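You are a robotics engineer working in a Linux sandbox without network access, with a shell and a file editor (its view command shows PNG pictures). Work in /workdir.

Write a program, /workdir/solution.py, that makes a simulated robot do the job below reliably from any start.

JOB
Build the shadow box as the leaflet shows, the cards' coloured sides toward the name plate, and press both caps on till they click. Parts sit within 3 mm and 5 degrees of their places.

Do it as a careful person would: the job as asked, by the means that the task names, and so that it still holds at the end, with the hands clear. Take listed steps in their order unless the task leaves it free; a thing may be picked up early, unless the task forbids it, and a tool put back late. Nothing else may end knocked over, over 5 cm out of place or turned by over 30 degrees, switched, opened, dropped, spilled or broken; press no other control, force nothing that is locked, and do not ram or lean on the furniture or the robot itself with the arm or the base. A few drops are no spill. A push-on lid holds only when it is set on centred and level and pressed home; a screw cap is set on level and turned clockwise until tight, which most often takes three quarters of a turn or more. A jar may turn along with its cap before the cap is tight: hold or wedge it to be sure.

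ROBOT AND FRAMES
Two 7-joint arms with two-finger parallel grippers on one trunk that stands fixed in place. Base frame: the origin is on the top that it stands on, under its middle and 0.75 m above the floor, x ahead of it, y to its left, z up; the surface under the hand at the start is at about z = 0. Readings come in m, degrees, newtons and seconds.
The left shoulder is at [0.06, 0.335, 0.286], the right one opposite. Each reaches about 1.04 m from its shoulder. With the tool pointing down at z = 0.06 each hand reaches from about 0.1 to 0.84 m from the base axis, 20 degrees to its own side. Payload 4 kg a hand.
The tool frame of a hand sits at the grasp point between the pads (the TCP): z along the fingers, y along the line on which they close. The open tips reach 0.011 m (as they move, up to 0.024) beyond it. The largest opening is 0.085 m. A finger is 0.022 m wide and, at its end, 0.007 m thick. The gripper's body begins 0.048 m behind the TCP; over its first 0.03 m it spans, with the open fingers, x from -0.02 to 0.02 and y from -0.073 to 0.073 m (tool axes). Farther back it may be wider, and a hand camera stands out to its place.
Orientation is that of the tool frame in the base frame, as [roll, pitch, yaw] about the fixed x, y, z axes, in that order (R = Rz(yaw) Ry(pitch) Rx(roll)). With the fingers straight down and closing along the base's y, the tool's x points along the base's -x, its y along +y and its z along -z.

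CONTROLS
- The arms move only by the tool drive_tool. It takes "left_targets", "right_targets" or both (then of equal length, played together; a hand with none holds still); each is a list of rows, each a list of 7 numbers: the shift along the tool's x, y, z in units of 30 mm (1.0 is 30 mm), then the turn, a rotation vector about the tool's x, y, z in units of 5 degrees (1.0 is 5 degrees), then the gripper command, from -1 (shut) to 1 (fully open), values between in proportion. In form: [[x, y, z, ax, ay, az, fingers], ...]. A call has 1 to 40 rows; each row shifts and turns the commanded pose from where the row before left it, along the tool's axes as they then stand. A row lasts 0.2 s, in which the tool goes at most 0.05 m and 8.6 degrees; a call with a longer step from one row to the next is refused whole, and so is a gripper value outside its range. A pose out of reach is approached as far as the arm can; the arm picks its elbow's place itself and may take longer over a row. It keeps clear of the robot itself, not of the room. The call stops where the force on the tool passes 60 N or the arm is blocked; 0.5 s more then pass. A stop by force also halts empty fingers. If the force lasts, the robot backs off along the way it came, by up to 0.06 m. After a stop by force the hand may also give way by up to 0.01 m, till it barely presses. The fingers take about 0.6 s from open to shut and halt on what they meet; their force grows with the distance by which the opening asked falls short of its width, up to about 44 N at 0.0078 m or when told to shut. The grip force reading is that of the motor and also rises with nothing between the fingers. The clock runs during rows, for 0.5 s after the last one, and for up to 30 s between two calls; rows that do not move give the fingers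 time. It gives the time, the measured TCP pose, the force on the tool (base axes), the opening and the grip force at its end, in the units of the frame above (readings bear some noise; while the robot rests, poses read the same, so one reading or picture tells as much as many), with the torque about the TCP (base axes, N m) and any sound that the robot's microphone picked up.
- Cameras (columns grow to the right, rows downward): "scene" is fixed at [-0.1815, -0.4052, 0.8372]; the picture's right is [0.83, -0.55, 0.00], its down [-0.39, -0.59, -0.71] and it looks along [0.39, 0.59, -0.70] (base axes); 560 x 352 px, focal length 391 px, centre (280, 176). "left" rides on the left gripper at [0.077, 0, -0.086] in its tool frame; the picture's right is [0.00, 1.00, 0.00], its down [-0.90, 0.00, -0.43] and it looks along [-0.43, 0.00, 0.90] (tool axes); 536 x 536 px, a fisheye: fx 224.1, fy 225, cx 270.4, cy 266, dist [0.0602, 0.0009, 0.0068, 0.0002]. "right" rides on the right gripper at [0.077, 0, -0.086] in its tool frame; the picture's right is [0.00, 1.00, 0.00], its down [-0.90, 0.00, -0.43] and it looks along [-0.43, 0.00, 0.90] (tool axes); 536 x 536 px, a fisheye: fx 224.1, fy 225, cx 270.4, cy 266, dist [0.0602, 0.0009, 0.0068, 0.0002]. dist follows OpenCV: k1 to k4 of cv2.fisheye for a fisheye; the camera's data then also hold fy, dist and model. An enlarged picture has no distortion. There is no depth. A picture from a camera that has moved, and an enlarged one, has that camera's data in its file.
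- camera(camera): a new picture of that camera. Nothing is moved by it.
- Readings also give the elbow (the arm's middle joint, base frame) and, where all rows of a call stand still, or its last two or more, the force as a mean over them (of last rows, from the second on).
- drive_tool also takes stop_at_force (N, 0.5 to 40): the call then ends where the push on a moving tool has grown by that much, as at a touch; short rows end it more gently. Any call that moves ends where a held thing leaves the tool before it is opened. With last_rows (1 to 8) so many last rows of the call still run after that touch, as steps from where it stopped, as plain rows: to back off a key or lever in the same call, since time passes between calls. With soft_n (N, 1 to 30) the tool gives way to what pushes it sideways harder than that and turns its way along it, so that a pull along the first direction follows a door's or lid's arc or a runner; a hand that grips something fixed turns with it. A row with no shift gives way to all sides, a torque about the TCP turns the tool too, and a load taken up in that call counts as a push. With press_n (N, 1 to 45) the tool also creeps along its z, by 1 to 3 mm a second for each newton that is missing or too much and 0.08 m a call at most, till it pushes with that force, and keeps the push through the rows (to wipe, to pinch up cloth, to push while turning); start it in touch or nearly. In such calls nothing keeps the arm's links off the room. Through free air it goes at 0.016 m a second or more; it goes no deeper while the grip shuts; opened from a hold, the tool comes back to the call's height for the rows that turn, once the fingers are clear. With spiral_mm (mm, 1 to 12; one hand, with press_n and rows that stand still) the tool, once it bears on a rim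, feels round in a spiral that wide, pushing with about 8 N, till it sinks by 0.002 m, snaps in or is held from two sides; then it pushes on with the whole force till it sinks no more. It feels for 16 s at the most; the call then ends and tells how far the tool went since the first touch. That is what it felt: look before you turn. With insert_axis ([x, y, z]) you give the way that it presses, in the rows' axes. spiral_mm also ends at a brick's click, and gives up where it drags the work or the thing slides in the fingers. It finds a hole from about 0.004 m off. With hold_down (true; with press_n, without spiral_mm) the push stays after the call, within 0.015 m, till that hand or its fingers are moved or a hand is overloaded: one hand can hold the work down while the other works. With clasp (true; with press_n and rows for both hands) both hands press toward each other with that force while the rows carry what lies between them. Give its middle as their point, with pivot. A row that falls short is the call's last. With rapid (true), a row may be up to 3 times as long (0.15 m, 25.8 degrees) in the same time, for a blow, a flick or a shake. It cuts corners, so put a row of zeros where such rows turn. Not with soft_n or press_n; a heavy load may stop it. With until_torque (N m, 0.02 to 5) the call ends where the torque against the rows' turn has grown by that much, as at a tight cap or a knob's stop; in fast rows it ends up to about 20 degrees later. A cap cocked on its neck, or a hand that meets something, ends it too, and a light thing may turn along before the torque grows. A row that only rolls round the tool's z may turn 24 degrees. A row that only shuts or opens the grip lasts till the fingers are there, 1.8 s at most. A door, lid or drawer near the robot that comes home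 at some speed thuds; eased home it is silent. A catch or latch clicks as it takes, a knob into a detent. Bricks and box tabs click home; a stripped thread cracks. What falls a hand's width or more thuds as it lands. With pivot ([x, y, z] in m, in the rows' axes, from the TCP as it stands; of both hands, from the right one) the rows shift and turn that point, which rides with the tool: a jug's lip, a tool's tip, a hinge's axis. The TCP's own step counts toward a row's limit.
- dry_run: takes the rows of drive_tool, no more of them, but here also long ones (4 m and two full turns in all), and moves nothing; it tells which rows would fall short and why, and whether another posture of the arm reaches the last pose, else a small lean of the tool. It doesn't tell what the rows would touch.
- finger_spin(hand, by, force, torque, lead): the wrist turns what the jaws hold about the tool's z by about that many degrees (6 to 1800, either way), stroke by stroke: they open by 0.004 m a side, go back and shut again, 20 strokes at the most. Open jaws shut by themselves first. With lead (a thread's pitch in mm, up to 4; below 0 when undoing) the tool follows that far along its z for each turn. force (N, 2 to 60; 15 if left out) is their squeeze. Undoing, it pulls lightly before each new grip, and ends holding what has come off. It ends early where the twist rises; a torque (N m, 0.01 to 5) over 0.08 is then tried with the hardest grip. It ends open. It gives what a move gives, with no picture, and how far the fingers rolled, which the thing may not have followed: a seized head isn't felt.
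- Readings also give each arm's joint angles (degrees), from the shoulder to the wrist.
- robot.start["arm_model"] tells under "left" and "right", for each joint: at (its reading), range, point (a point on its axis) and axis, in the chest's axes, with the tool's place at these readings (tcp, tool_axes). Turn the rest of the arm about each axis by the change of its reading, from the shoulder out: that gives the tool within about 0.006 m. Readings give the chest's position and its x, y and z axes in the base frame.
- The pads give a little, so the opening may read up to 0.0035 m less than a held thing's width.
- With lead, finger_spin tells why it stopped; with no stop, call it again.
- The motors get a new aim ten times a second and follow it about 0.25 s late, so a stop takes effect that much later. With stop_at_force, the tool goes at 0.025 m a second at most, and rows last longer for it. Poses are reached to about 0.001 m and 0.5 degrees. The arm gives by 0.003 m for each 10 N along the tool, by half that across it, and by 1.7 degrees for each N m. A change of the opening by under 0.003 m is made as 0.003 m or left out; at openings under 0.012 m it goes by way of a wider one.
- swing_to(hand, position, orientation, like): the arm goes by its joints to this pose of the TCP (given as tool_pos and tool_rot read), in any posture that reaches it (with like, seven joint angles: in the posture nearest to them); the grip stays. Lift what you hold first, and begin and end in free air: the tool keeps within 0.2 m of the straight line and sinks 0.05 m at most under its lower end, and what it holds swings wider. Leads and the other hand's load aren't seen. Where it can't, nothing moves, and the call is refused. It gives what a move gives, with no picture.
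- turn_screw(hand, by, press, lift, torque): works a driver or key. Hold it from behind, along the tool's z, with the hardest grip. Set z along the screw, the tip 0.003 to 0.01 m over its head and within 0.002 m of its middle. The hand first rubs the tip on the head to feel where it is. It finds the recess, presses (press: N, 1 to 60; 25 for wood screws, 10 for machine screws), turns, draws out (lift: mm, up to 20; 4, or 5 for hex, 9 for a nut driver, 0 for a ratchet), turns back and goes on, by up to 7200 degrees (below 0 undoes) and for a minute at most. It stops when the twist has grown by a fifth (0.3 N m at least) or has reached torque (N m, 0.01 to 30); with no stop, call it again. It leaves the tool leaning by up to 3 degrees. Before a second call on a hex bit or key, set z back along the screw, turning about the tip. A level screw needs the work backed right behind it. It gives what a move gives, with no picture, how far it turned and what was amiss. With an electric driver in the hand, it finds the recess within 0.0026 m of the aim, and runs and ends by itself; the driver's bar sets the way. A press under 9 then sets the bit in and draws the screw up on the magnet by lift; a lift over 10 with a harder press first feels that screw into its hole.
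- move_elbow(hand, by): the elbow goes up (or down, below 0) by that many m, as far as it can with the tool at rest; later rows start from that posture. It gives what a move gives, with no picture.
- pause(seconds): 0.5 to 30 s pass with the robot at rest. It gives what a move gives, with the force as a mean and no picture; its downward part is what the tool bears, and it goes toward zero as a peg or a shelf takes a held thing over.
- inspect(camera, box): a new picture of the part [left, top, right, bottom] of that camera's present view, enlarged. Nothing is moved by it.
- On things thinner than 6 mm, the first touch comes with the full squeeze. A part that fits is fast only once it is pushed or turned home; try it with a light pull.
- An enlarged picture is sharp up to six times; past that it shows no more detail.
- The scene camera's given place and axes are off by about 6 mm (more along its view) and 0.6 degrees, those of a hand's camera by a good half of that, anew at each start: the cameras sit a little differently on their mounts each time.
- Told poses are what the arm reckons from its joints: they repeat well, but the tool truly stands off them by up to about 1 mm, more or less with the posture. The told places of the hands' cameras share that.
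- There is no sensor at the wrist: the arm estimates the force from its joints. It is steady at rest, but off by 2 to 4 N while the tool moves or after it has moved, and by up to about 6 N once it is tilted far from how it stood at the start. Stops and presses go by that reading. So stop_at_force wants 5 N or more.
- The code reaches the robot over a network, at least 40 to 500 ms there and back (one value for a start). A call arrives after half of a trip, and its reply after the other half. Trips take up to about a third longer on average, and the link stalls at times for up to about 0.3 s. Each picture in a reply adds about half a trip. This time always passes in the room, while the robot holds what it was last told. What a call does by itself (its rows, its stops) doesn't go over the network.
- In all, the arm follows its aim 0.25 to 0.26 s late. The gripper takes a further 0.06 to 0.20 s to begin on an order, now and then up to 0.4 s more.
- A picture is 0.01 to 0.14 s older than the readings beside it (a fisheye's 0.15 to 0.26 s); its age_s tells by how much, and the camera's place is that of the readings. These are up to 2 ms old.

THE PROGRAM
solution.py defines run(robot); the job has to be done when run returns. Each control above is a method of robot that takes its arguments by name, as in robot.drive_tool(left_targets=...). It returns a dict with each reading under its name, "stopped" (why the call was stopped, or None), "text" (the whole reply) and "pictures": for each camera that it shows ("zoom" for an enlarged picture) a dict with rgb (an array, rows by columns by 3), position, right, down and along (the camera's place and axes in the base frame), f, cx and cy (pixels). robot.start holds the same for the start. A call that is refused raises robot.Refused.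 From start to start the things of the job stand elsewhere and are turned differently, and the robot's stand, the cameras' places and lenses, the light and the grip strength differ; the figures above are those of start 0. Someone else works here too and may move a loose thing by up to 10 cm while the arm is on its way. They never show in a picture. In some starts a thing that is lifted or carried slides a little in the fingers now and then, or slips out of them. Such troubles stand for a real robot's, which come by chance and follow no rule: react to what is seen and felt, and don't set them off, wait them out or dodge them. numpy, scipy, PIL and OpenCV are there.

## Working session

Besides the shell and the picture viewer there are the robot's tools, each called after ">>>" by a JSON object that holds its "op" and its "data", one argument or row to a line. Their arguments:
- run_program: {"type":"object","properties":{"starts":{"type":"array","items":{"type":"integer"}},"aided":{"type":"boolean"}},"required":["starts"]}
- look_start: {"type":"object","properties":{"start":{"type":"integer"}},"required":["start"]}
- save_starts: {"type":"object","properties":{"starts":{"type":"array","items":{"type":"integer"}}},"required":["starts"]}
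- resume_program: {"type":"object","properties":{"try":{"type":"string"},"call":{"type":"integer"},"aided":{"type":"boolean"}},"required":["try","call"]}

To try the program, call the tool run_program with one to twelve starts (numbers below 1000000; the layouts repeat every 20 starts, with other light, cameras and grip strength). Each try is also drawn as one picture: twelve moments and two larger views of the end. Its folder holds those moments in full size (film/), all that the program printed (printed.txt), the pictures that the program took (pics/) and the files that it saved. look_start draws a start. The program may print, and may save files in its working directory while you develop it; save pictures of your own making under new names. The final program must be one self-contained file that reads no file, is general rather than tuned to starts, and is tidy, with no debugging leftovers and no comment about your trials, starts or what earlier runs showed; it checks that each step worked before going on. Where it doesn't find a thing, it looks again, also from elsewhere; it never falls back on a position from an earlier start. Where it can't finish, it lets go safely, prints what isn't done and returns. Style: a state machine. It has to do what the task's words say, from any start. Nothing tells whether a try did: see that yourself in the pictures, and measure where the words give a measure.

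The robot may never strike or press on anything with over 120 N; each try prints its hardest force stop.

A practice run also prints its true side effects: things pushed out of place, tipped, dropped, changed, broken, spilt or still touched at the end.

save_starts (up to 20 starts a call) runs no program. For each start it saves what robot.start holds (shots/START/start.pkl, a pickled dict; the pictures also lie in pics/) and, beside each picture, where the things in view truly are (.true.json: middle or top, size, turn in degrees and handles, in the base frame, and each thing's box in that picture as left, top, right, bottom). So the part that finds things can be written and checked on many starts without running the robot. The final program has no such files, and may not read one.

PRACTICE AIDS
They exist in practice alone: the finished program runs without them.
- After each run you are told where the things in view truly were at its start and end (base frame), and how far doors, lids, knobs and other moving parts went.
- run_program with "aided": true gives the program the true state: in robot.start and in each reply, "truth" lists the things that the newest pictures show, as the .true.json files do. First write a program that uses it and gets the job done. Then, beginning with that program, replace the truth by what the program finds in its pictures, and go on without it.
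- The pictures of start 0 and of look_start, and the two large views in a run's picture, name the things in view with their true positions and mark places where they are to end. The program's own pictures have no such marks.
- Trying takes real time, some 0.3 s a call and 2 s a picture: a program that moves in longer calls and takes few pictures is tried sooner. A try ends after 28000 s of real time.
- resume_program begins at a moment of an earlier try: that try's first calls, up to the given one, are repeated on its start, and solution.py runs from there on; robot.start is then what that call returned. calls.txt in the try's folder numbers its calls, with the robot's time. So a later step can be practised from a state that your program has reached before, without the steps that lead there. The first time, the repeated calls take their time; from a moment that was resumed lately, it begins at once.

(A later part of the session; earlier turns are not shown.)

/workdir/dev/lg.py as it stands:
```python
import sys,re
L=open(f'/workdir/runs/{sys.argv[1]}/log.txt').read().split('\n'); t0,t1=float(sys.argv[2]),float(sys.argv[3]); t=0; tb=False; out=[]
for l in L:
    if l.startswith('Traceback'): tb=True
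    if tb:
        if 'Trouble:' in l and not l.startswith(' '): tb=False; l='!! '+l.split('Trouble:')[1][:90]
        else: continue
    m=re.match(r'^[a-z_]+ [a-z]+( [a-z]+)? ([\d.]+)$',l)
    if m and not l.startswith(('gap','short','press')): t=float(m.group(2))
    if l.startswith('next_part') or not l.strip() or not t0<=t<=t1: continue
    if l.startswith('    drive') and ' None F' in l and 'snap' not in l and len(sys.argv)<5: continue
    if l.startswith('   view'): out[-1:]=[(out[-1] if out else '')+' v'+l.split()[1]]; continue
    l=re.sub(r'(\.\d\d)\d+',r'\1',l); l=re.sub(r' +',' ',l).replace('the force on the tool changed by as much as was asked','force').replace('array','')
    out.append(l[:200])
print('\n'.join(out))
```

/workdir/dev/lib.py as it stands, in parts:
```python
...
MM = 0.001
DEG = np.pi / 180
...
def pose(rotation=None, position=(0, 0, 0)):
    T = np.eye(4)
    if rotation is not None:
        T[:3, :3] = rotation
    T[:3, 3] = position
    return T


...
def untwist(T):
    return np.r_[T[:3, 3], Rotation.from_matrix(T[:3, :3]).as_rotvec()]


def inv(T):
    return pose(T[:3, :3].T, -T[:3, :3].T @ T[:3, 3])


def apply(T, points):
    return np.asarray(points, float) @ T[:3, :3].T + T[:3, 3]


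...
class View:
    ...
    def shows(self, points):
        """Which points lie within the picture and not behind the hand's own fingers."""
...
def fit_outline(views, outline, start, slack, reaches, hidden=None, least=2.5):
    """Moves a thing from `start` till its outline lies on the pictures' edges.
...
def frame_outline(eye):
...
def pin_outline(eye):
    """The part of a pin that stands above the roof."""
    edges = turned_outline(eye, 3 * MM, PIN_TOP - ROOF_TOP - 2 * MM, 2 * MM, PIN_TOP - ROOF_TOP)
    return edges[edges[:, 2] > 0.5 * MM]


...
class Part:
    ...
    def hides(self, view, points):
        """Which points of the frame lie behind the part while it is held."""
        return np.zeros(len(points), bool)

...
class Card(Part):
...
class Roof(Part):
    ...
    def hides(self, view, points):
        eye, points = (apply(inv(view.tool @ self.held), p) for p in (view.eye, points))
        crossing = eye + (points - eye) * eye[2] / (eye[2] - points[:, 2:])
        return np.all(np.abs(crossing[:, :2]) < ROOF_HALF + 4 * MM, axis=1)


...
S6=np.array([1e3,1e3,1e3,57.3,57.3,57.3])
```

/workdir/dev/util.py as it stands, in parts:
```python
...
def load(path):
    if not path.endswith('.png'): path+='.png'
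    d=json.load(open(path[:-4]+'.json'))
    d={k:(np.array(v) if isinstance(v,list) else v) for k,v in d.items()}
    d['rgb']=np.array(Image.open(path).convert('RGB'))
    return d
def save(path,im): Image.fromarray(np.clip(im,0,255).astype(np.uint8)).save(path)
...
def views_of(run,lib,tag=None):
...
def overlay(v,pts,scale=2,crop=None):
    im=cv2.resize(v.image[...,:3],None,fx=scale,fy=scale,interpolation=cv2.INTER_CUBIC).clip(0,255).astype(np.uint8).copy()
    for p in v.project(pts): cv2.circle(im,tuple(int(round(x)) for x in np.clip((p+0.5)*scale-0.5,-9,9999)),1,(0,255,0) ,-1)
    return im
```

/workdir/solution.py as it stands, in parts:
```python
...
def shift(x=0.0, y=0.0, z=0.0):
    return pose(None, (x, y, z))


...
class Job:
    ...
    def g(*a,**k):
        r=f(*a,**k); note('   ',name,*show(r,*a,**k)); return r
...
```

```bash
cd /workdir; ls runs/019_start27; for s in 21 27 35 37; do echo == $s; python dev/lg.py 019_start$s 0 2000 | grep -n -B7 -A8 -E "!!|follow_frame|awry" | cut -c1-170 | head -90; done
```

```text
calls.txt
film
film.png
log.txt
pics
printed.txt
solution.py
views.pkl
== 21
95-check_seat red card 258.1 v42
96-card read [0. 0.18 0. 0. 0. 0. ] [5. 3.16 3.3 0.02 5. 5. 5. ]
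97-card seen [-0. 0.18 0.63 -0. 0. 0. ] [ True]
98-reach purple card 258.1
99- make_plans 6 [('left', ([28., 0., 10., -0., 0., 0.]), -162, 0, 0.04, 0.0)]
100-pick purple card 268.7 v43
101-card read [ 0. -3.16 0. 0. 0. -0.01] [6.23 4.89 4.64 5. 5. 5. 0.6 ]
102:!! it isn't where it was
103-look_again purple card 270.3
104-find_cards purple card 272.4 v44 v45 v46
105-edge [-1.14 72.17 0. 0. 0. -0.23] [4.74 4.67 3.22 4.37 1.26 4.91 1.55] v47
106-edge [-1.13 67.72 8.91 1.99 -1.54 -0.64] [6.49 4.79 4.9 4.9 1.17 4.9 4.51] v48
107-edge [-1.18 -0.54 0. 0. 0. -0.29] [2.08 2.86 3.18 3.3 3.3 3.3 0.94] v49
108-edge [ -1.42 -72.53 0. 0. 0. -0.2 ] [4.44 2.97 2.97 2.97 2.97 0.49 1.15] v50
109-edge [ 1.69 -65.47 13.76 -25. 0.04 -0.2 ] [6.18 3.44 4.42 4.48 4.53 1.13 1.16]
110-reach purple card 277.7
--
169- make_plans 6 [('right', ([ 0. , 0. , 32.07, -0. , 0. , 0. ]), 20, 0, 0.05, 0.0)]
170-pick roof 423.9 v68
171-roof [ 1.82 0.72 1.1 0.14 0.5 -0.03] 0.98
172-gap 0.01
173-carry roof 433.9
174-line_up roof 437.2 v69
175-frame [ 0.47 -0.43 0. 0. 0. -0.11] 0.37
176:follow_frame roof 437.2
177- drive right {'stop_at_force': 7} stopped in row 10 (right hand): force; the F [ 1.7 0.9 -1.1] gap 0.01 err [ 0.19 0.13 -5.84 -0.09 -0. -0.1 ] 
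178-find_frame roof 451.1 v70
179- search (0.56, ([227.5, -47.5]), -68) (0.42, ([ 305., -220.]), 12) (0.41, ([ 297.5, -207.5]), 16) v71
180-reach roof 457.1
181- make_plans 6 [('right', ([ 0. , 0. , 32.07, -0. , 0. , 0. ]), 21, 0, 0.05, 0.0)]
182-pick roof 465.7 v72
183-roof [-0.72 -0.69 -0.3 -0.05 0.13 0.14] 0.98
184-gap 0.01
== 27
26-reach blue card 91.0
27- make_plans 6 [('left', ([-28. , -0. , 10. , -0. , -0. , 180.01]), -119, 0, 0.04, 0.0)]
28-pick blue card 106.5 v23
29-card read [ 0. -0.41 0. 0. 0. -0.06] [0.09 6.6 6.6 6.6 6.6 6.6 6.6 ]
30-card seen [ 0.36 -0.42 0.02 -0. -0.01 -0.06] [ True True]
31-gap 0.00
32- drive left {} stopped in row 3 (left hand): the held thing left the tool; the commanded pose is now the F [ 0.2 -1. -0.1] gap 0.0 err [-0.03 0.68 0.21 -0.2 0.01 0.09]
33:!! the left hand was stopped: stopped in row 3 (left hand): the held thing left the tool; th
34-look_again blue card 116.2
35-find_cards blue card 119.9 v24 v25 v26
36-edge [ -1.55 -72.33 0. 0. 0. 0.33] [4.09 1.59 2.73 2.73 2.73 0.51 2.73] v27
37-edge [ -1.19 -108.22 0. 0. 0. 0.2 ] [4.05 1.44 1.63 0.08 2.5 2.5 2.49] v28
38-edge [-2.05 36.11 0. 0. 0. -0.02] [5. 4.7 0.14 3.31 5. 5. 1.62] v29
39-edge [-1.36 -0.16 0. 0. 0. 0.1 ] [4.63 2.45 3.33 4.63 4.63 4.63 0.23] v30
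40-edge [ -1.39 -36.7 0. 0. 0. 0.2 ] [2.91 0.2 2.98 2.31 2.98 2.98 1.4 ] v31
41-edge [-2.19 72.25 0. 0. 0. 0. ] [3.6 4.37 3.84 4.34 0.73 4.19 1.99] v32
--
134-reach teal card 351.6
135- make_plans 6 [('left', ([28., 0., 10., -0., 0., 0.]), -119, 0, 0.04, 0.0)]
136-pick teal card 363.1 v59
137-card read [ 0. -1.26 0. 0. 0. -0.04] [6.6 5. 5. 5. 5. 1. 5. ]
138-card seen [ 1.44 -1.26 -0.03 -0. -0.01 -0.04] [ True True]
139-gap 0.00
140- drive left {} stopped in row 3 (left hand): the held thing left the tool; the commanded pose is now the F [ 1. 0.6 -1.7] gap 0.0 err [-0.05 0.27 -0.13 -0.1 0.09 0.12
141:!! the left hand was stopped: stopped in row 3 (left hand): the held thing left the tool; th
142-look_again teal card 372.8
143-find_cards teal card 376.4 v60 v61 v62
144-edge [ 0.77 -73.91 0. 0. 0. -0.07] [3.27 2.5 2.52 2.38 2.92 1.59 1.96] v63
145-edge [-0.48 -1.65 0. 0. 0. 0.1 ] [3.75 3.5 3.6 3.76 3.76 3.76 0.79]
146-reach teal card 381.4
147- make_plans 6 [('left', ([28., 0., 10., -0., 0., 0.]), -119, 0, 0.04, 0.0)]
148-pick teal card 392.5 v64
149-card read [ 0. 1.27 0. 0. 0. -0.03] [6.52 5. 5. 5. 5. 1.18 5. ]
--
262- make_plans 6 [('left', ([ 0. , 0. , 25.92, -0. , 0. , 0. ]), 18, 0, 0.04, 0.0)]
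263-pick second cap 663.0 v93
264-cap [-0.24 1.6 -0.4 0.05 -0. -0. ] 0.87
265-gap 0.01
266-carry second cap 677.6
267-line_up second cap 680.7 v94
268-pin [1.63 2.76 0. 0. 0. 0. ] 0.36
269:follow_frame second cap 680.7
270- drive left {'stop_at_force': 7} stopped in row 8 (left hand): the held thing left the tool; the commanded pose is now the F [0.8 1.9 2.5] gap 0.0 err [ 0.31 0.32 -17
271-find_roofed_frame second cap 693.5 v95
272- search (0.93, ([275., 40.]), 168) (0.82, ([290. , 37.5]), 168) (0.82, ([260. , 42.5]), 168) v96
273- search (0.98, ([274.5, 42.5]), 168)
274- lock_roof [276.08 45.86 124.42 0.58 5.4 166.6 ]
275-reach second cap 710.4
276- make_plans 6 [('left', ([ 0. , 0. , 25.92, -0. , 0. , 0. ]), 17, 0, 0.04, 0.0)]
277-pick second cap 729.9 v97
== 35
135-pick gold card 398.0 v52
136-card read [ 0.01 -0.64 0. 0. 0. 0.17] [5.32 5. 2.49 5. 5. 5. 0.52]
137-card seen [ 0.28 -0.64 0.3 -0. 0.14 0.17] [ True True]
138-gap 0.00
139-carry gold card 413.9
140-line_up gold card 416.9 v53
141-frame [ 0.59 0.51 0. 0. 0. -0.04] 0.60
142:follow_frame gold card 416.9 v54
143- search (0.77, ([275.36, -84.72]), -98) (0.53, ([293.36, -88.72]), -98) (0.52, ([257.36, -82.72]), -98)
144-carry gold card 416.9
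145-line_up gold card 420.5 v55
146-frame [-0.93 -0.26 0. 0. 0. 0.03] 0.94 v56
147-card held [-0.03 0.2 0.6 -0.14 0.5 0.01] [ True True] 0.94 bottom [-0.93 -0.04 0.15]
148-insert_card gold card 423.3
149-short -0.64 v57
150-card held [-0. -0.07 0.01 -0.41 -0.07 0.05] [ True] 0.97 bottom [ 0.13 -0.76 0.07]
== 37
99-reach purple card 268.4
100- make_plans 6 [('left', ([28., 0., 10., -0., 0., 0.]), 171, 0, 0.04, 0.0)]
101-pick purple card 282.7 v44
102-card read [ 0. -0.45 0. 0. 0. 0.12] [6.52 5. 5. 5. 1.15 5. 5. ]
103-card seen [-1.48 -0.46 0.01 0. -0. 0.12] [ True False]
104-gap 0.00
105- drive left {} stopped in row 3 (left hand): the held thing left the tool; the commanded pose is now the F [ 0.2 -0.7 0.9] gap 0.0 err [-0.11 0.01 -0.18 0.1 -0.1 -0.0
106:!! the left hand was stopped: stopped in row 3 (left hand): the held thing left the tool; th
107-look_again purple card 290.5
108-find_cards purple card 293.6 v45 v46 v47
109-edge [-1.61 71.69 0. 0. 0. -0.2 ] [4.57 4.17 4.57 4.57 4.57 0.44 1.05] v48
110-edge [-0.99 -0.27 0. 0. 0. -0.42] [4.72 4.06 2.91 4.19 4.58 4.58 0.61] v49
111-edge [ -5.55 -72.46 0. 0. 0. -0.2 ] [4.73 3.89 4.39 4.39 1.06 4.39 2.94] v50
112-edge [ -7.58 -64.83 15.92 -24. 0.61 -0.33] [4.4 3.37 4.8 4.8 0.76 4.8 3.78]
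113-reach purple card 297.8
114- make_plans 6 [('left', ([28., 0., 10., -0., 0., 0.]), 171, 0, 0.04, 0.0)]
--
137-carry teal card 359.9
138-line_up teal card 365.6 v57
139-frame [-0.74 -0.68 0. 0. 0. 0.4 ] 0.91 v58
140-card held [-0.02 -0.05 0.28 0.02 0.63 0.07] [ True True] 1.0 bottom [-1.14 0.05 -0.27]
141-insert_card teal card 367.3
142- drive left {'stop_at_force': 7} stopped in row 4 (left hand): force; the c F [-0.5 0.8 2.1] gap 0.00 err [ -0.47 0.48 -14.55 -0.09 -0.05 0.02] 
143-short 14.78
144:!! it catches on the mouth of its slot
145-draw_back teal card 372.8
146-carry teal card 374.2
147-line_up teal card 375.6 v59
148-frame [ 0.65 0.66 0. 0. 0. -0.39] 0.94 v60
149-card held [ 0. -0.02 -0.12 0.03 0.13 0.07] [ True True] 1.0 bottom [-0.22 0.09 -0.23]
150-insert_card teal card 377.0
151-short 0.22 v61
152-card held [ 0. 0.01 -0. -0.02 0.02 0.02] [ True] 0.99 bottom [-0.04 -0.01 -0.02]
```

View /workdir/runs/019_start27/film.png

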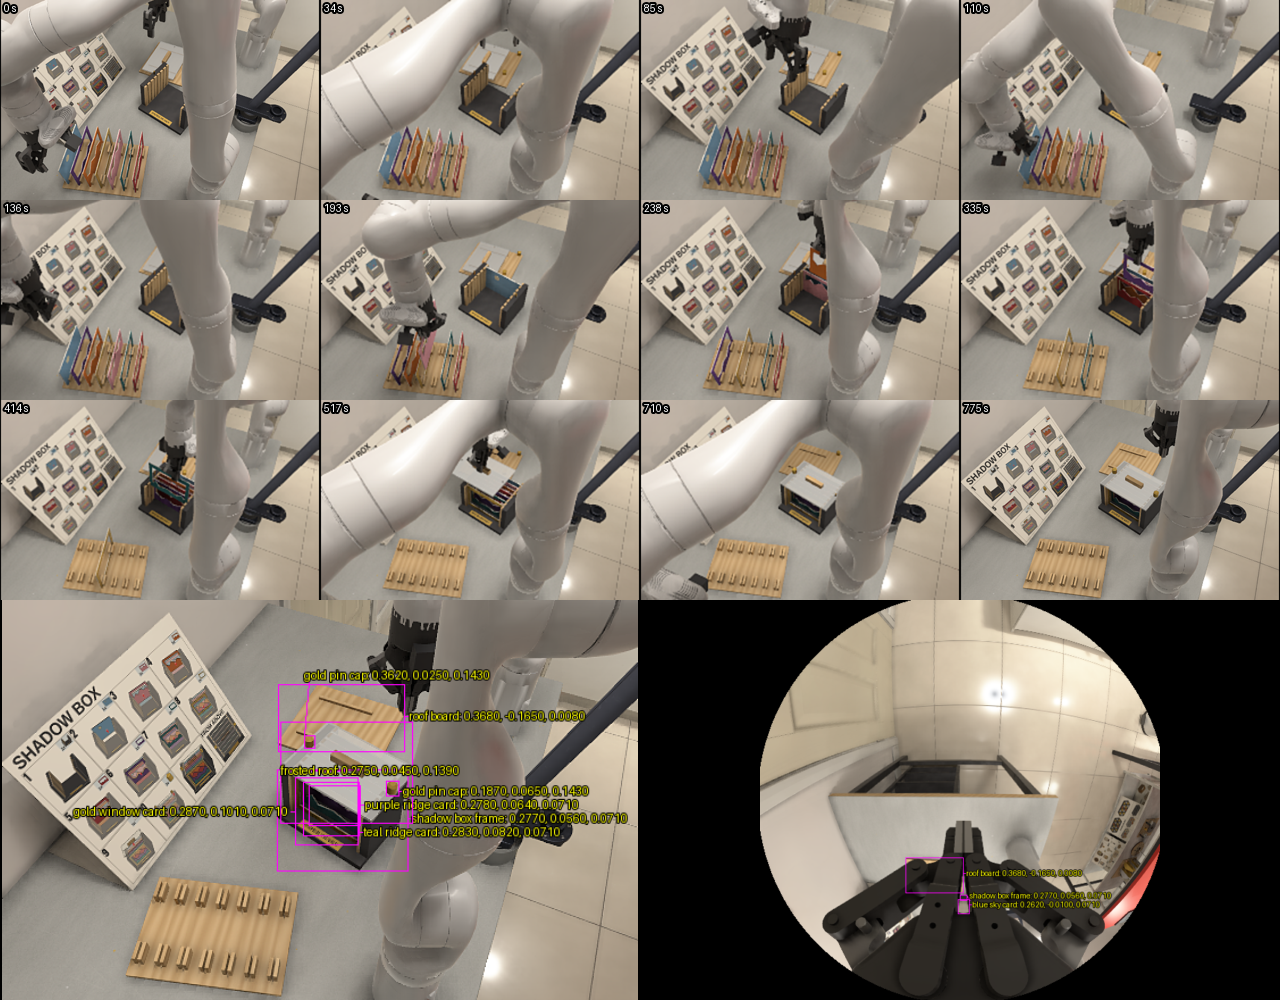

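```bash
cd /workdir && python dev/lg.py 019_start21 60 110 | cut -c1-150 | head -30; echo; python dev/lg.py 019_start21 270 300 | cut -c1-150 | head -30; echo;  python dev/lg.py 019_start27 540 780 | cut -c1-190
```

```text
find_cards blue card 88.8 v10
 search (0.51, ([332.5, 200. ]), -86) (0.49, ([367.5, 207.5]), -86) (0.47, ([330., 220.]), 94) (0.46, ([332.5, 185. ]), 94) (0.44, ([367.5, 222.5]), -
 search (0.57, ([332.5, 200. ]), -86) v12 v13 v14
edge [-1.34 72.5 0. 0. 0. -0.2 ] [4.84 4.51 3.85 4.52 1.47 4.47 1.53] v15
edge [-0.45 68. 0. 0. 0. -0.2 ] [5. 4.53 4.53 4.53 0.99 4.53 4.53] v16
edge [-0.66 35.94 0. 0. 0. -0.04] [4.97 2.58 0.53 3.48 4.87 4.87 2.68] v17
edge [ -5.5 39.32 -13.07 15. 0.55 -0.1 ] [3.85 2.66 0.41 1.9 2.97 2.97 1.75] v18
edge [ -1.84 -108.99 0. 0. 0. -0.2 ] [4.16 1.22 1.93 0.99 2.55 2.55 2.36] v19
edge [-1.14 -0.43 0. 0. 0. -0.29] [2.31 2.57 3.22 3.31 3.31 3.31 1.35] v20
edge [ -0.88 107.71 0. 0. 0. 0. ] [0.62 5.28 5.33 5.33 5.33 5.33 5.33] v21
edge [ -1.17 -72.59 0. 0. 0. -0.25] [2.4 2.51 2.96 2.96 2.96 0.48 2.91] v22
edge [ -1.38 -37.08 0. 0. 0. -0.2 ] [2.54 1.09 2.97 2.95 2.95 2.97 1.47]
reach blue card 100.5
 make_plans 6 [('left', ([28., 0., 10., -0., 0., 0.]), 18, 0, 0.04, 0.0)]

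look_again purple card 270.3
find_cards purple card 272.4 v44 v45 v46
edge [-1.14 72.17 0. 0. 0. -0.23] [4.74 4.67 3.22 4.37 1.26 4.91 1.55] v47
edge [-1.13 67.72 8.91 1.99 -1.54 -0.64] [6.49 4.79 4.9 4.9 1.17 4.9 4.51] v48
edge [-1.18 -0.54 0. 0. 0. -0.29] [2.08 2.86 3.18 3.3 3.3 3.3 0.94] v49
edge [ -1.42 -72.53 0. 0. 0. -0.2 ] [4.44 2.97 2.97 2.97 2.97 0.49 1.15] v50
edge [ 1.69 -65.47 13.76 -25. 0.04 -0.2 ] [6.18 3.44 4.42 4.48 4.53 1.13 1.16]
reach purple card 277.7
 make_plans 6 [('left', ([28., 0., 10., -0., 0., 0.]), 18, 0, 0.04, 0.0)]
pick purple card 290.0 v51
card read [ 0. -0.13 0. 0. 0. -0. ] [6.28 5. 5. 5. 1.01 5. 5. ]
card seen [ 0.9 -0.13 0.05 0. 0.03 -0. ] [ True True]
gap 0.00
carry purple card 299.9

reach first cap 544.0
 make_plans 6 [('right', ([ 0. , 0. , 25.92, -0. , 0. , 0. ]), 18, 0, 0.04, 0.0)]
pick first cap 565.5 v84
cap [-0.15 0.1 -0.06 -0.14 -0.14 -0. ] 0.76
gap 0.01
carry first cap 576.6
line_up first cap 578.8 v85
pin [-0.69 1.02 0. 0. 0. 0. ] 0.87 v86
cap [ 0.28 0.04 1.14 -0.03 -0.15 0. ] 0.97
set_cap first cap 581.3
 drive right {'stop_at_force': 7} stopped in row 7 (right hand): force; the F [0.7 0.7 0.8] gap 0.01 err [ 0.31 0.13 -5.92 -0.05 -0.09 0.08] 
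short 6.13
 drive right {'press_n': 6, 'spiral_mm': 4, 'insert_axis': [0.00, -0.00, 0.99]} stopped in row 10 (right hand): it sank and bears again, or is held from two sides; the co F [0.5 1.4 0.7] gap
pressed clock: 592.5
left_tool_pos: [0.26, 0.65, 0.35]
left_tool_rot: [179.8, -0.2, -0.2]
left_contact_force: [1.8, -0.4, 0.7]
left_mean force: [1.86, -0.57, 0.66]
left_torque: [0.2, 0.35, 0.09]
left_finger_gap: 0.02
left_grasp_force: 0.0
left_joint angles: [-54.9, 9.9, 5.1, 85.8, -1.1, 84.4, 60.3]
 [0. 0. 0. 0. 0. 0.]
relieved [-0.31 0.01 0.21 0. 0.1 -0. ] [ 0.9 -1.3 -1.3]
short 0.54
let_go first cap 595.2
check_seat first cap 600.0 v87
cap [ 2.83 -1.64 1.22 -0.12 -0.19 -0. ] 1.0
reach first cap 600.0
 make_plans 6 [('right', ([ 0. , 0. , 25.92, -0. , 0. , 0. ]), 0, 0, 0.04, 0.0)]
pick first cap 607.8 v88
cap [-0.09 0.49 -0.11 0.06 0.07 0. ] 0.95
gap 0.01
carry first cap 620.7
line_up first cap 622.3 v89
pin [ 2.84 -1.3 0. 0. 0. 0. ] 0.89 v90
cap [-0.1 -0.08 0.09 -0.1 -0. -0. ] 0.94
set_cap first cap 624.8
short 0.69
let_go first cap 628.6
check_seat first cap 633.4 v91
cap [-0.31 -0.04 1.37 -0.08 -0.12 0. ] 0.99
press_cap first cap 633.4 v92
cap [-0.43 -0.22 1.67 -0.09 -0.01 0. ] 0.95
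 drive right {'stop_at_force': 6} stopped in row 7 (right hand): force; the F [1.2 2.5 1.1] gap 0.0 err [-0.07 -0.76 -3.7 0.4 -0. -0.2 ] 
 drive right {'press_n': 15} None F [-0.9 -0.7 15.2] gap 0.0 err [ 0.08 -0.53 1.4 0.3 -0. 0. ] snap
pressed [ 0.08 -0.53 1.4 0.3 -0. 0. ]
relieved [ 0.25 0.45 7.45 -0.1 -0. -0. ] [1.2 1.3 0. ]
press 15 snap
reach second cap 645.6
 make_plans 6 [('left', ([ 0. , 0. , 25.92, -0. , 0. , 0. ]), 18, 0, 0.04, 0.0)]
pick second cap 663.0 v93
cap [-0.24 1.6 -0.4 0.05 -0. -0. ] 0.87
gap 0.01
carry second cap 677.6
line_up second cap 680.7 v94
pin [1.63 2.76 0. 0. 0. 0. ] 0.36
follow_frame second cap 680.7
 drive left {'stop_at_force': 7} stopped in row 8 (left hand): the held thing left the tool; the commanded pose is now the F [0.8 1.9 2.5] gap 0.0 err [ 0.31 0.32 -17.3 0.2 0.1 -0.1 ] 
find_roofed_frame second cap 693.5 v95
 search (0.93, ([275., 40.]), 168) (0.82, ([290. , 37.5]), 168) (0.82, ([260. , 42.5]), 168) v96
 search (0.98, ([274.5, 42.5]), 168)
 lock_roof [276.08 45.86 124.42 0.58 5.4 166.6 ]
reach second cap 710.4
 make_plans 6 [('left', ([ 0. , 0. , 25.92, -0. , 0. , 0. ]), 17, 0, 0.04, 0.0)]
pick second cap 729.9 v97
cap [ 0.29 3.76 -0.46 0.05 0.09 -0. ] 0.87
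gap 0.01
carry second cap 743.5
line_up second cap 746.6 v98
pin [ 0.62 -1.46 0. 0. 0. 0. ] 0.89 v99
cap [-0.42 -0.36 0.82 0.01 -0.01 0. ] 0.97
set_cap second cap 748.8
short -0.37
let_go second cap 756.3
check_seat second cap 761.1 v100
cap [-0.25 0.63 1.06 0.09 -0.13 0. ] 1.0
press_cap second cap 761.1 v101
cap [-0.13 0.7 1.17 0.1 -0.19 0. ] 1.0
 drive left {'stop_at_force': 6} stopped in row 6 (left hand): force; the c F [-0.3 1. 2.3] gap 0.0 err [ 0.53 0.02 -3.1 -0.1 0.1 0.2 ] 
 drive left {'press_n': 15} None F [-0.9 1.2 13.5] gap 0.0 err [-0.19 0.12 1.2 -0.1 0.2 0. ] snap
pressed [-0.19 0.12 1.2 -0.1 0.2 0. ]
relieved [-0.74 -0.21 5.24 0. -0.1 -0. ] [-0.6 0.8 0.9]
press 15 snap
```

```bash
cd /workdir && cat > /tmp/a.py <<'E'
import sys; sys.path.insert(0,'dev')
from util import *; from lib import *; import lib
V=views_of('runs/019_start27',lib)
ims=[]
for i in (85,89,94,98):
    v=V[i]; j=v.meta['job']; g=j['frame']@j['seat']
    T,share=fit_outline([v], pin_outline, g, [3 * MM, 3 * MM, 0, 0, 0, 0], np.array([4, 2.5, 1.5, 0.8, 0.5]) * MM)
    print(i,untwist(inv(g)@T)*S6,share, v.image.shape, T[:3,3]*1e3, apply(inv(T),v.eye)*1e3)
    e=pin_outline(apply(inv(T),v.eye))
    im=overlay(v,apply(T,e[:,:3]),scale=1)
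    ims.append(cv2.resize(im,(600,600)))
save('/tmp/m.png',np.vstack([np.hstack(ims[:2]),np.hstack(ims[2:])]))
E
python /tmp/a.py
```

```text
85 [-0.68597896  1.01543294  0.          0.          0.          0.        ] 0.8735632183908046 (536, 536, 4) [361.99723807  28.02790208 132.5       ] [ 36.27928594  -0.18809746 141.03649855]
89 [ 2.84136747 -1.29758526  0.          0.          0.          0.        ] 0.896551724137931 (536, 536, 4) [361.63446927  24.92540383 132.5       ] [ 39.1450713    1.92152122 139.91461447]
94 [1.62625693 2.75623008 0.         0.         0.         0.        ] 0.36363636363636365 (536, 536, 4) [189.74945073  61.81914804 132.5       ] [ 31.32245553  -2.00076931 143.32381725]
98 [ 0.62288599 -1.45626861  0.          0.          0.          0.        ] 0.896551724137931 (536, 536, 4) [187.77315945  65.48066341 132.5       ] [ 37.83963247   1.53572142 145.14352295]
```

View /tmp/m.png

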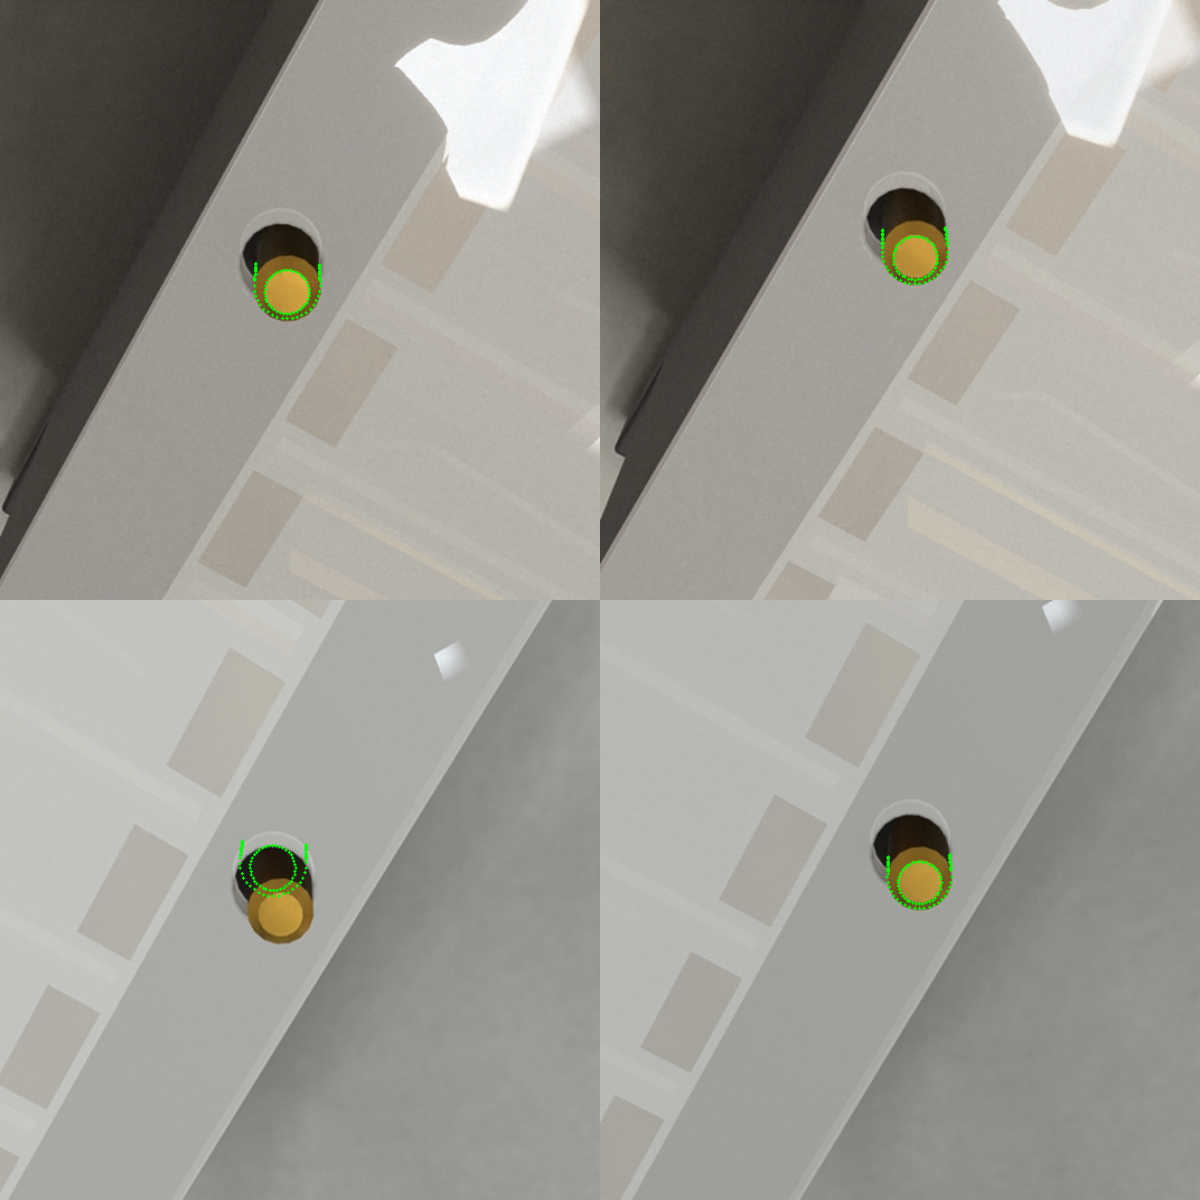

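```bash
cd /workdir && cat > /tmp/a.py <<'E'
import sys; sys.path.insert(0,'dev')
from util import *; from lib import *; import lib
ims=[]
for run,i in (('019_start21',69),('019_start21',73),('019_start35',53),('019_start35',55)):
    v=views_of('runs/'+run,lib)[i]; j=v.meta['job']; g=j['frame']
    part=Roof() if 'roof' in j['part']['name'] else Card('gold'); part.held=j['part']['held']
    T,share=fit_outline([v], frame_outline, g, [3 * MM, 3 * MM, 0, 0, 0, 2*DEG], np.array([3, 1.5, 0.8, 0.5]) * MM,part.hides)
    print(i,v.tag,untwist(inv(g)@T)*S6,share, apply(inv(T),v.eye)*1e3)
    T2,share=fit_outline([v], frame_outline, g, [3 * MM, 3 * MM, 3*MM, .5*DEG, .5*DEG, 2*DEG], np.array([3, 1.5, 0.8, 0.5]) * MM,part.hides)
    print('   6dof',untwist(inv(g)@T2)*S6,share)
    e=frame_outline(apply(inv(T),v.eye)); P=apply(T,e[:,:3]); P=P[v.shows(P)&~part.hides(v,P)]
    im=overlay(v,P,scale=2)
    ims.append(cv2.resize(im,(750,750),interpolation=cv2.INTER_AREA))
save('/tmp/m.png',np.vstack([np.hstack(ims[:2]),np.hstack(ims[2:])]))
E
python /tmp/a.py; grep -A1 solve_mount runs/019_start21/log.txt | cut -c1-200 | head -20
```

```text
69 line_up [ 0.46944156 -0.42942973  0.          0.          0.         -0.11297208] 0.37735849056603776 [-18.38086255   0.98927626 277.46274009]
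   6dof [ 0.43116379 -0.60072581  0.08100022 -0.07648955  0.01883942 -0.13917024] 0.36792452830188677
73 line_up [-0.41844403 -0.0780343   0.          0.          0.         -0.04744733] 0.9905660377358491 [-27.40264354  -0.90553239 276.40657997]
   6dof [-0.22586854 -0.11762364  0.01749896 -0.02293912 -0.11406996 -0.04091998] 0.9905660377358491
53 line_up [ 0.58536213  0.50706817  0.          0.          0.         -0.04002029] 0.6073298429319371 [ 57.66565086 -51.47757504 369.7977148 ]
   6dof [ 0.70312484  0.46614326  0.9368735   0.08929605 -0.09778543 -0.03673558] 0.9267015706806283
55 line_up [-0.92708265 -0.25821108  0.          0.          0.          0.03418782] 0.9411764705882353 [ 66.08085354 -49.89872058 368.8545105 ]
   6dof [-1.00134034 -0.25349184  0.1398913   0.01910146  0.03756021  0.03542042] 0.9411764705882353
    solve_mount [-0.01 -0.95  3.97 -0.17 -0.12 -0.03] [224.6  -44.94] -68.43 
   view 3 right
    solve_mount [-0.57  1.42  4.47 -0.18 -0.12 -0.11] [226.04 -47.04] -68.36 
   view 4 right
    solve_mount [-0.75  1.54  4.52 -0.19 -0.13 -0.1 ] [226.19 -47.25] -68.35 
   view 5 right
    solve_mount [-0.71  1.49  4.54 -0.2  -0.13 -0.11] [226.19 -47.22] -68.35 [array([ 0.  , -0.11,  0.08, -0.01, -0.02, -0.  ]), array([-0.12,  0.15, -0.09,  0.02,  0.03, -0.02]), array([ 0.16, -0.06,
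next_part blue card 47.9
--
    solve_mount [ 0.01  0.35 -1.45 -0.07 -0.25 -0.06] [226.35 -47.92] -68.58 
   view 7 left
    solve_mount [-0.16  0.72 -1.07 -0.07 -0.25 -0.07] [226.8  -48.07] -68.58 
   view 8 left
    solve_mount [ 0.05  0.8  -1.34 -0.06 -0.27 -0.03] [226.64 -47.99] -68.62 
   view 9 left
    solve_mount [ 0.22  0.81 -1.32 -0.06 -0.27 -0.19] [226.63 -47.99] -68.46 [array([-0.01,  0.17, -0.04, -0.02, -0.02,  0.01]), array([ 0.14, -0.06,  0.55,  0.03, -0.02, -0.01]), array([-0.13, -0.08,
next_part blue card 88.8
```

View /tmp/m.png

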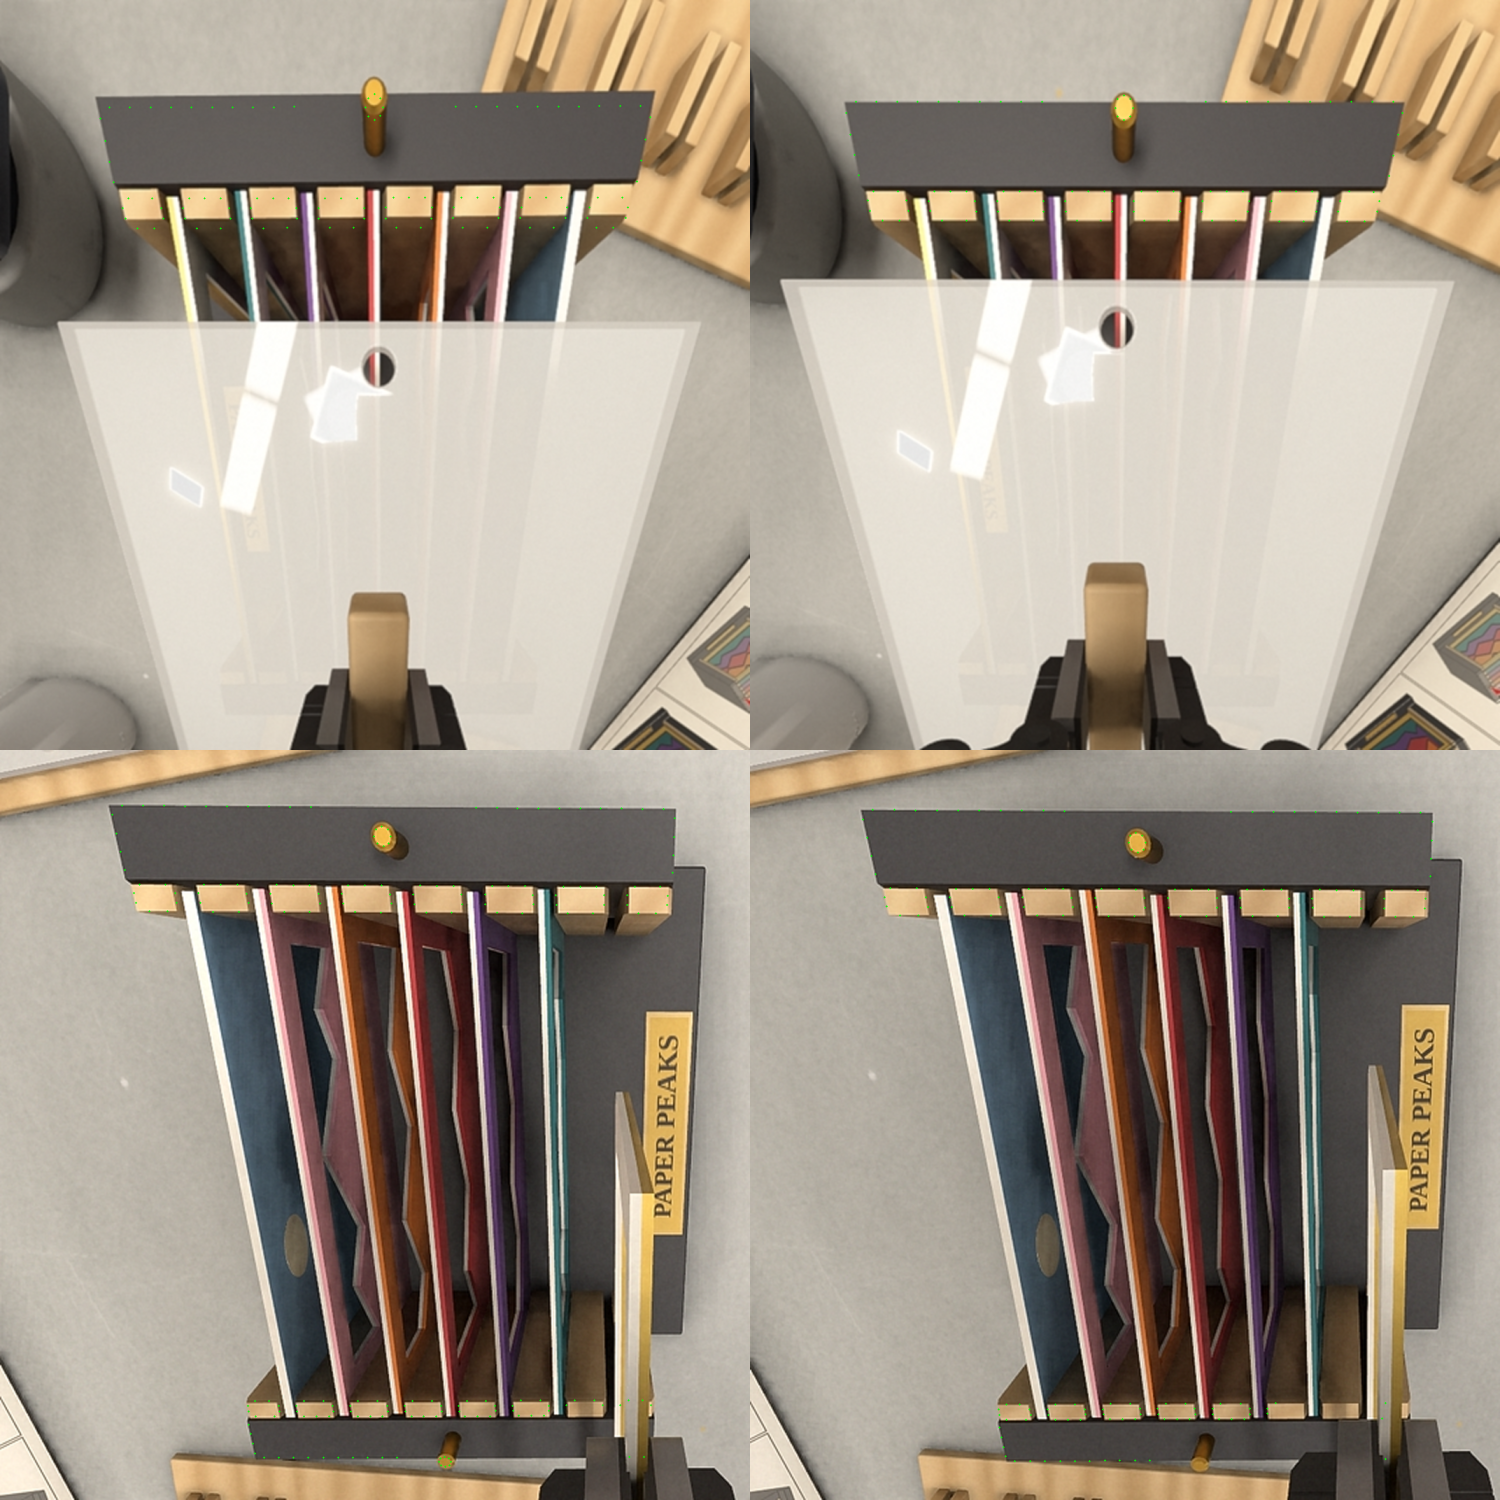

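```bash
cd /workdir && cat > /tmp/a.py <<'E'
import sys,pickle,os; sys.path.insert(0,'dev')
from util import *; from lib import *; import lib
np.set_printoptions(suppress=True,linewidth=170,precision=2)
for run in sorted(glob.glob('runs/019_*')):
    V=views_of(run,lib); D={'left':[],'right':[]}
    for i,v in enumerate(V):
        d=json.load(open(v.file[:-4]+'.json'))
        axes=np.column_stack([d['right'],d['down'],d['along']]); told=pose(Rotation.from_matrix(axes).as_matrix(),d['position'])
        D[v.meta['side']].append((i,v.tag,inv(v.tool)@told,d.get('age_s')))
    for side,L in D.items():
        ref=L[0][2]; e=np.array([untwist(inv(ref)@T)*S6 for _,_,T,_ in L]); e-=np.median(e,0)
        for (i,tag,T,age),x in zip(L,e):
            if np.abs(x[:3]).max()>1.3 or np.abs(x[3:]).max()>0.2: print(run[-7:],side,i,tag,x,age)
        print(run[-7:],side,'sd',e.std(0))
E
python /tmp/a.py; grep -n "" runs/019_start21/calls.txt | sed -n '278,300p' | cut -c1-220
```

```text
start21 left sd [0.37 0.25 0.17 0.07 0.03 0.03]
start21 right sd [0.35 0.67 0.35 0.06 0.05 0.05]
start27 left sd [0.45 0.31 0.23 0.06 0.05 0.04]
start27 right 96 find_roofed_frame [-0.71  0.11  0.52 -0.12  0.26 -0.39] 0.21
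start27 right sd [0.52 0.7  0.41 0.08 0.07 0.09]
start28 left 29 line_up [ 0.49  0.19 -0.    0.05 -0.17  0.44] 0.209
start28 left 54 line_up [ 0.75 -0.44  0.14 -0.04 -0.16  0.45] 0.194
start28 left sd [0.36 0.23 0.16 0.04 0.06 0.1 ]
start28 right sd [0.42 0.66 0.26 0.04 0.06 0.04]
start33 left sd [0.36 0.34 0.21 0.06 0.05 0.04]
start33 right 2 calibrate [ 1.52 -0.26 -0.1  -0.03 -0.03 -0.03] 0.192
start33 right sd [0.59 0.44 0.13 0.05 0.05 0.04]
start35 left sd [0.2  0.33 0.32 0.06 0.05 0.04]
start35 right sd [0.55 0.39 0.26 0.05 0.06 0.04]
start36 left 42 line_up [ 0.94  0.17 -0.16  0.09 -0.21  0.48] 0.221
start36 left sd [0.38 0.26 0.19 0.07 0.06 0.08]
start36 right sd [0.56 0.32 0.12 0.04 0.08 0.05]
start37 left 57 line_up [-0.21 -0.07 -0.02 -0.15  0.26 -0.05] 0.221
start37 left sd [0.31 0.41 0.22 0.07 0.06 0.06]
start37 right 0 find_frame [ 0.16 -0.71 -0.11 -0.07 -0.15  0.42] 0.171
start37 right 1 find_frame [ 0.11 -0.9  -0.25 -0.07 -0.14  0.51] 0.158
start37 right 3 calibrate [-1.32  0.84  0.06  0.04  0.12 -0.07] 0.174
start37 right 73 lay_roof [-1.5  -0.21 -0.26 -0.11  0.05  0.02] 0.16
start37 right 74 check_seat [-1.49 -0.21 -0.04 -0.08  0.08  0.04] 0.167
start37 right 76 find_caps [-1.32 -0.41  0.07 -0.03  0.1   0.03] 0.184
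start37 right sd [0.71 0.59 0.25 0.07 0.07 0.14]
start39 left sd [0.38 0.25 0.25 0.04 0.04 0.05]
start39 right sd [0.6  0.61 0.33 0.03 0.05 0.06]
278:278 437.4 s inspect
279:279 438.7 s drive_tool
280:280 442.0 s drive_tool
281:281 449.3 s drive_tool
282:282 451.1 s drive_tool
283:283 453.5 s drive_tool
284:284 457.1 s swing_to
285:285 457.3 s camera
286:286 459.4 s inspect
287:287 463.3 s swing_to
288:288 463.4 s dry_run
289:289 465.7 s drive_tool
290:290 465.9 s dry_run
291:291 467.4 s drive_tool
292:292 467.5 s inspect
293:293 469.1 s drive_tool
294:294 470.2 s drive_tool
295:295 471.2 s drive_tool
296:296 473.1 s drive_tool
297:297 475.0 s drive_tool
298:298 476.3 s drive_tool
299:299 477.9 s drive_tool
300:300 480.8 s drive_tool
```

```bash
cd /workdir && cat > /tmp/a.py <<'E'
import sys; sys.path.insert(0,'dev')
from util import *; from lib import *; import lib
np.set_printoptions(suppress=True,linewidth=170,precision=2)
V=views_of('runs/019_start21',lib)
v=V[69]; j=v.meta['job']; g=j['frame']
print(untwist(inv(g)@V[73].meta['job']['frame'])*S6)
part=Roof(); part.held=j['part']['held']
for step in 4 * MM * np.array([0 * X, X, -X, Y, -Y,0.6*X,-0.6*X]):
  for R in ([3,1.5,.8,.5],[6,3,1.5,.8,.5]):
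    T,share=fit_outline([v], frame_outline, g@shift(*step), [3 * MM, 3 * MM, 0, 0, 0, 2*DEG], np.array(R) * MM,part.hides)
    print(step*1e3,R[0],untwist(inv(g)@T)*S6,share)
for i in range(len(V)):
    j=V[i].meta['job']
    if V[i].tag in('insert_card','lay_roof','set_cap','find_roof'): print(i,V[i].meta['side'],j['part']['name'],untwist(inv(g)@j['frame'])*S6)
E
python /tmp/a.py; grep -n "frame_seen" -A6 runs/019_start21/solution.py | head -12; python dev/lg.py 019_start21 380 425 v | cut -c1-200
```

```text
[-0.97 -0.33  0.    0.    0.    0.3 ]
[0. 0. 0.] 3 [ 0.47 -0.43  0.    0.    0.   -0.11] 0.37735849056603776
[0. 0. 0.] 6 [-1.81  0.06  0.    0.    0.    0.23] 0.9905660377358491
[4. 0. 0.] 3 [4.04 0.22 0.   0.   0.   0.29] 0.10377358490566038
[4. 0. 0.] 6 [4.07 0.14 0.   0.   0.   0.24] 0.10377358490566038
[-4. -0. -0.] 3 [-3.63  0.1   0.    0.    0.    0.26] 0.37735849056603776
[-4. -0. -0.] 6 [-1.81  0.06  0.    0.    0.    0.23] 0.9905660377358491
[0. 4. 0.] 3 [0.5  4.59 0.   0.   0.   0.14] 0.14150943396226415
[0. 4. 0.] 6 [-1.83  4.7   0.    0.    0.    0.22] 0.4811320754716981
[-0. -4. -0.] 3 [-0.69 -4.75  0.    0.    0.    0.17] 0.1320754716981132
[-0. -4. -0.] 6 [-1.8  -4.76  0.    0.    0.    0.23] 0.5094339622641509
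[2.4 0.  0. ] 3 [ 2.17 -0.04  0.    0.    0.    0.14] 0.2358490566037736
[2.4 0.  0. ] 6 [1.11 0.26 0.   0.   0.   0.37] 0.29245283018867924
[-2.4 -0.  -0. ] 3 [-1.81  0.06  0.    0.    0.    0.23] 0.9905660377358491
[-2.4 -0.  -0. ] 6 [-1.81  0.06  0.    0.    0.    0.23] 0.9905660377358491
26 left blue card [-0.4  -0.33  0.    0.    0.   -0.17]
31 left pink card [-0.35 -0.07  0.    0.    0.   -0.19]
36 left orange card [-0.31 -0.1   0.    0.    0.    0.01]
41 left red card [-0.19  0.13  0.    0.    0.    0.06]
54 left purple card [ 0.13 -0.06  0.    0.    0.    0.05]
59 left teal card [0.06 0.15 0.   0.   0.   0.06]
64 left gold card [0. 0. 0. 0. 0. 0.]
66 right roof [0. 0. 0. 0. 0. 0.]
67 right roof [0. 0. 0. 0. 0. 0.]
75 right roof [-1.39 -0.41  0.    0.    0.    0.26]
1232:    def frame_seen(self, hand, frame, seat):
1233-        """The frame's pose as the hand that carries the part sees it, or None if it isn't near the pose given."""
1234-        view = hand.look(apply(frame, FRAME_BOX))
1235-        T, share = max((fit_outline([view], frame_outline, frame @ shift(*step), [3 * MM, 3 * MM, 0, 0, 0, 2 * DEG],
1236-                                    np.array([3, 1.5, 0.8, 0.5]) * MM, self.hides) for step in 4 * MM * np.array([0 * X, X, -X, Y, -Y])),
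1237-                       key=lambda fit: fit[1])
1238-        note('frame', untwist(inv(frame) @ T) * S6, share)
--
1391:    def frame_seen(self, hand, frame, seat):
1392-        guess = frame @ seat
1393-        view = hand.look(apply(guess, CAP_BOX))
1394-        T, share = fit_outline([view], pin_outline, guess, [3 * MM, 3 * MM, 0, 0, 0, 0], np.array([4, 2.5, 1.5, 0.8, 0.5]) * MM)
insert_card gold card 380.1
 drive left {'stop_at_force': 7} None F [1.5 0.1 1.1] gap 0.00 err [-0.07 0.36 0.03 -0.1 -0.03 -0.11] 
short -0.50 v64
card held [-0. 0.01 0. -0.01 -0.01 -0. ] [ True] 0.93 bottom [ 0.03 -0.01 0.01]
 drive left {'stop_at_force': 7} None F [1.5 0.8 0.4] gap 0.00 err [-0.01 -0.05 -0.26 0. 0.07 -0.11] 
short 0.24
let_go gold card 389.4
check_seat gold card 394.1 v65
card read [0. 0.69 0. 0. 0. 0.08] [5. 5. 2.38 5. 5. 5. 0.62]
card seen [-0. 0.69 0.14 -0. 0. 0.08] [ True]
find_roof roof 394.1 v66
 search (0.98, ([ 362.5, -400. ]), 92) (0.88, ([ 362.5, -415. ]), 88) (0.83, ([ 260., -410.]), 0) v67
 search (1.0, ([ 363.5, -403.5]), 90)
 lock_roof [ 364.41 -403.3 11.69 6.56 -5.99 91.17]
reach roof 411.8
 make_plans 6 [('right', ([ 0. , 0. , 32.07, -0. , 0. , 0. ]), 20, 0, 0.05, 0.0)]
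pick roof 423.9 v68
roof [ 1.82 0.72 1.1 0.14 0.5 -0.03] 0.98
 drive right {'stop_at_force': 8} None F [1.3 0.5 0.7] gap 0.04 err [-0.27 0.03 -0.13 -0.12 0.16 0.19] 
gap 0.01
```

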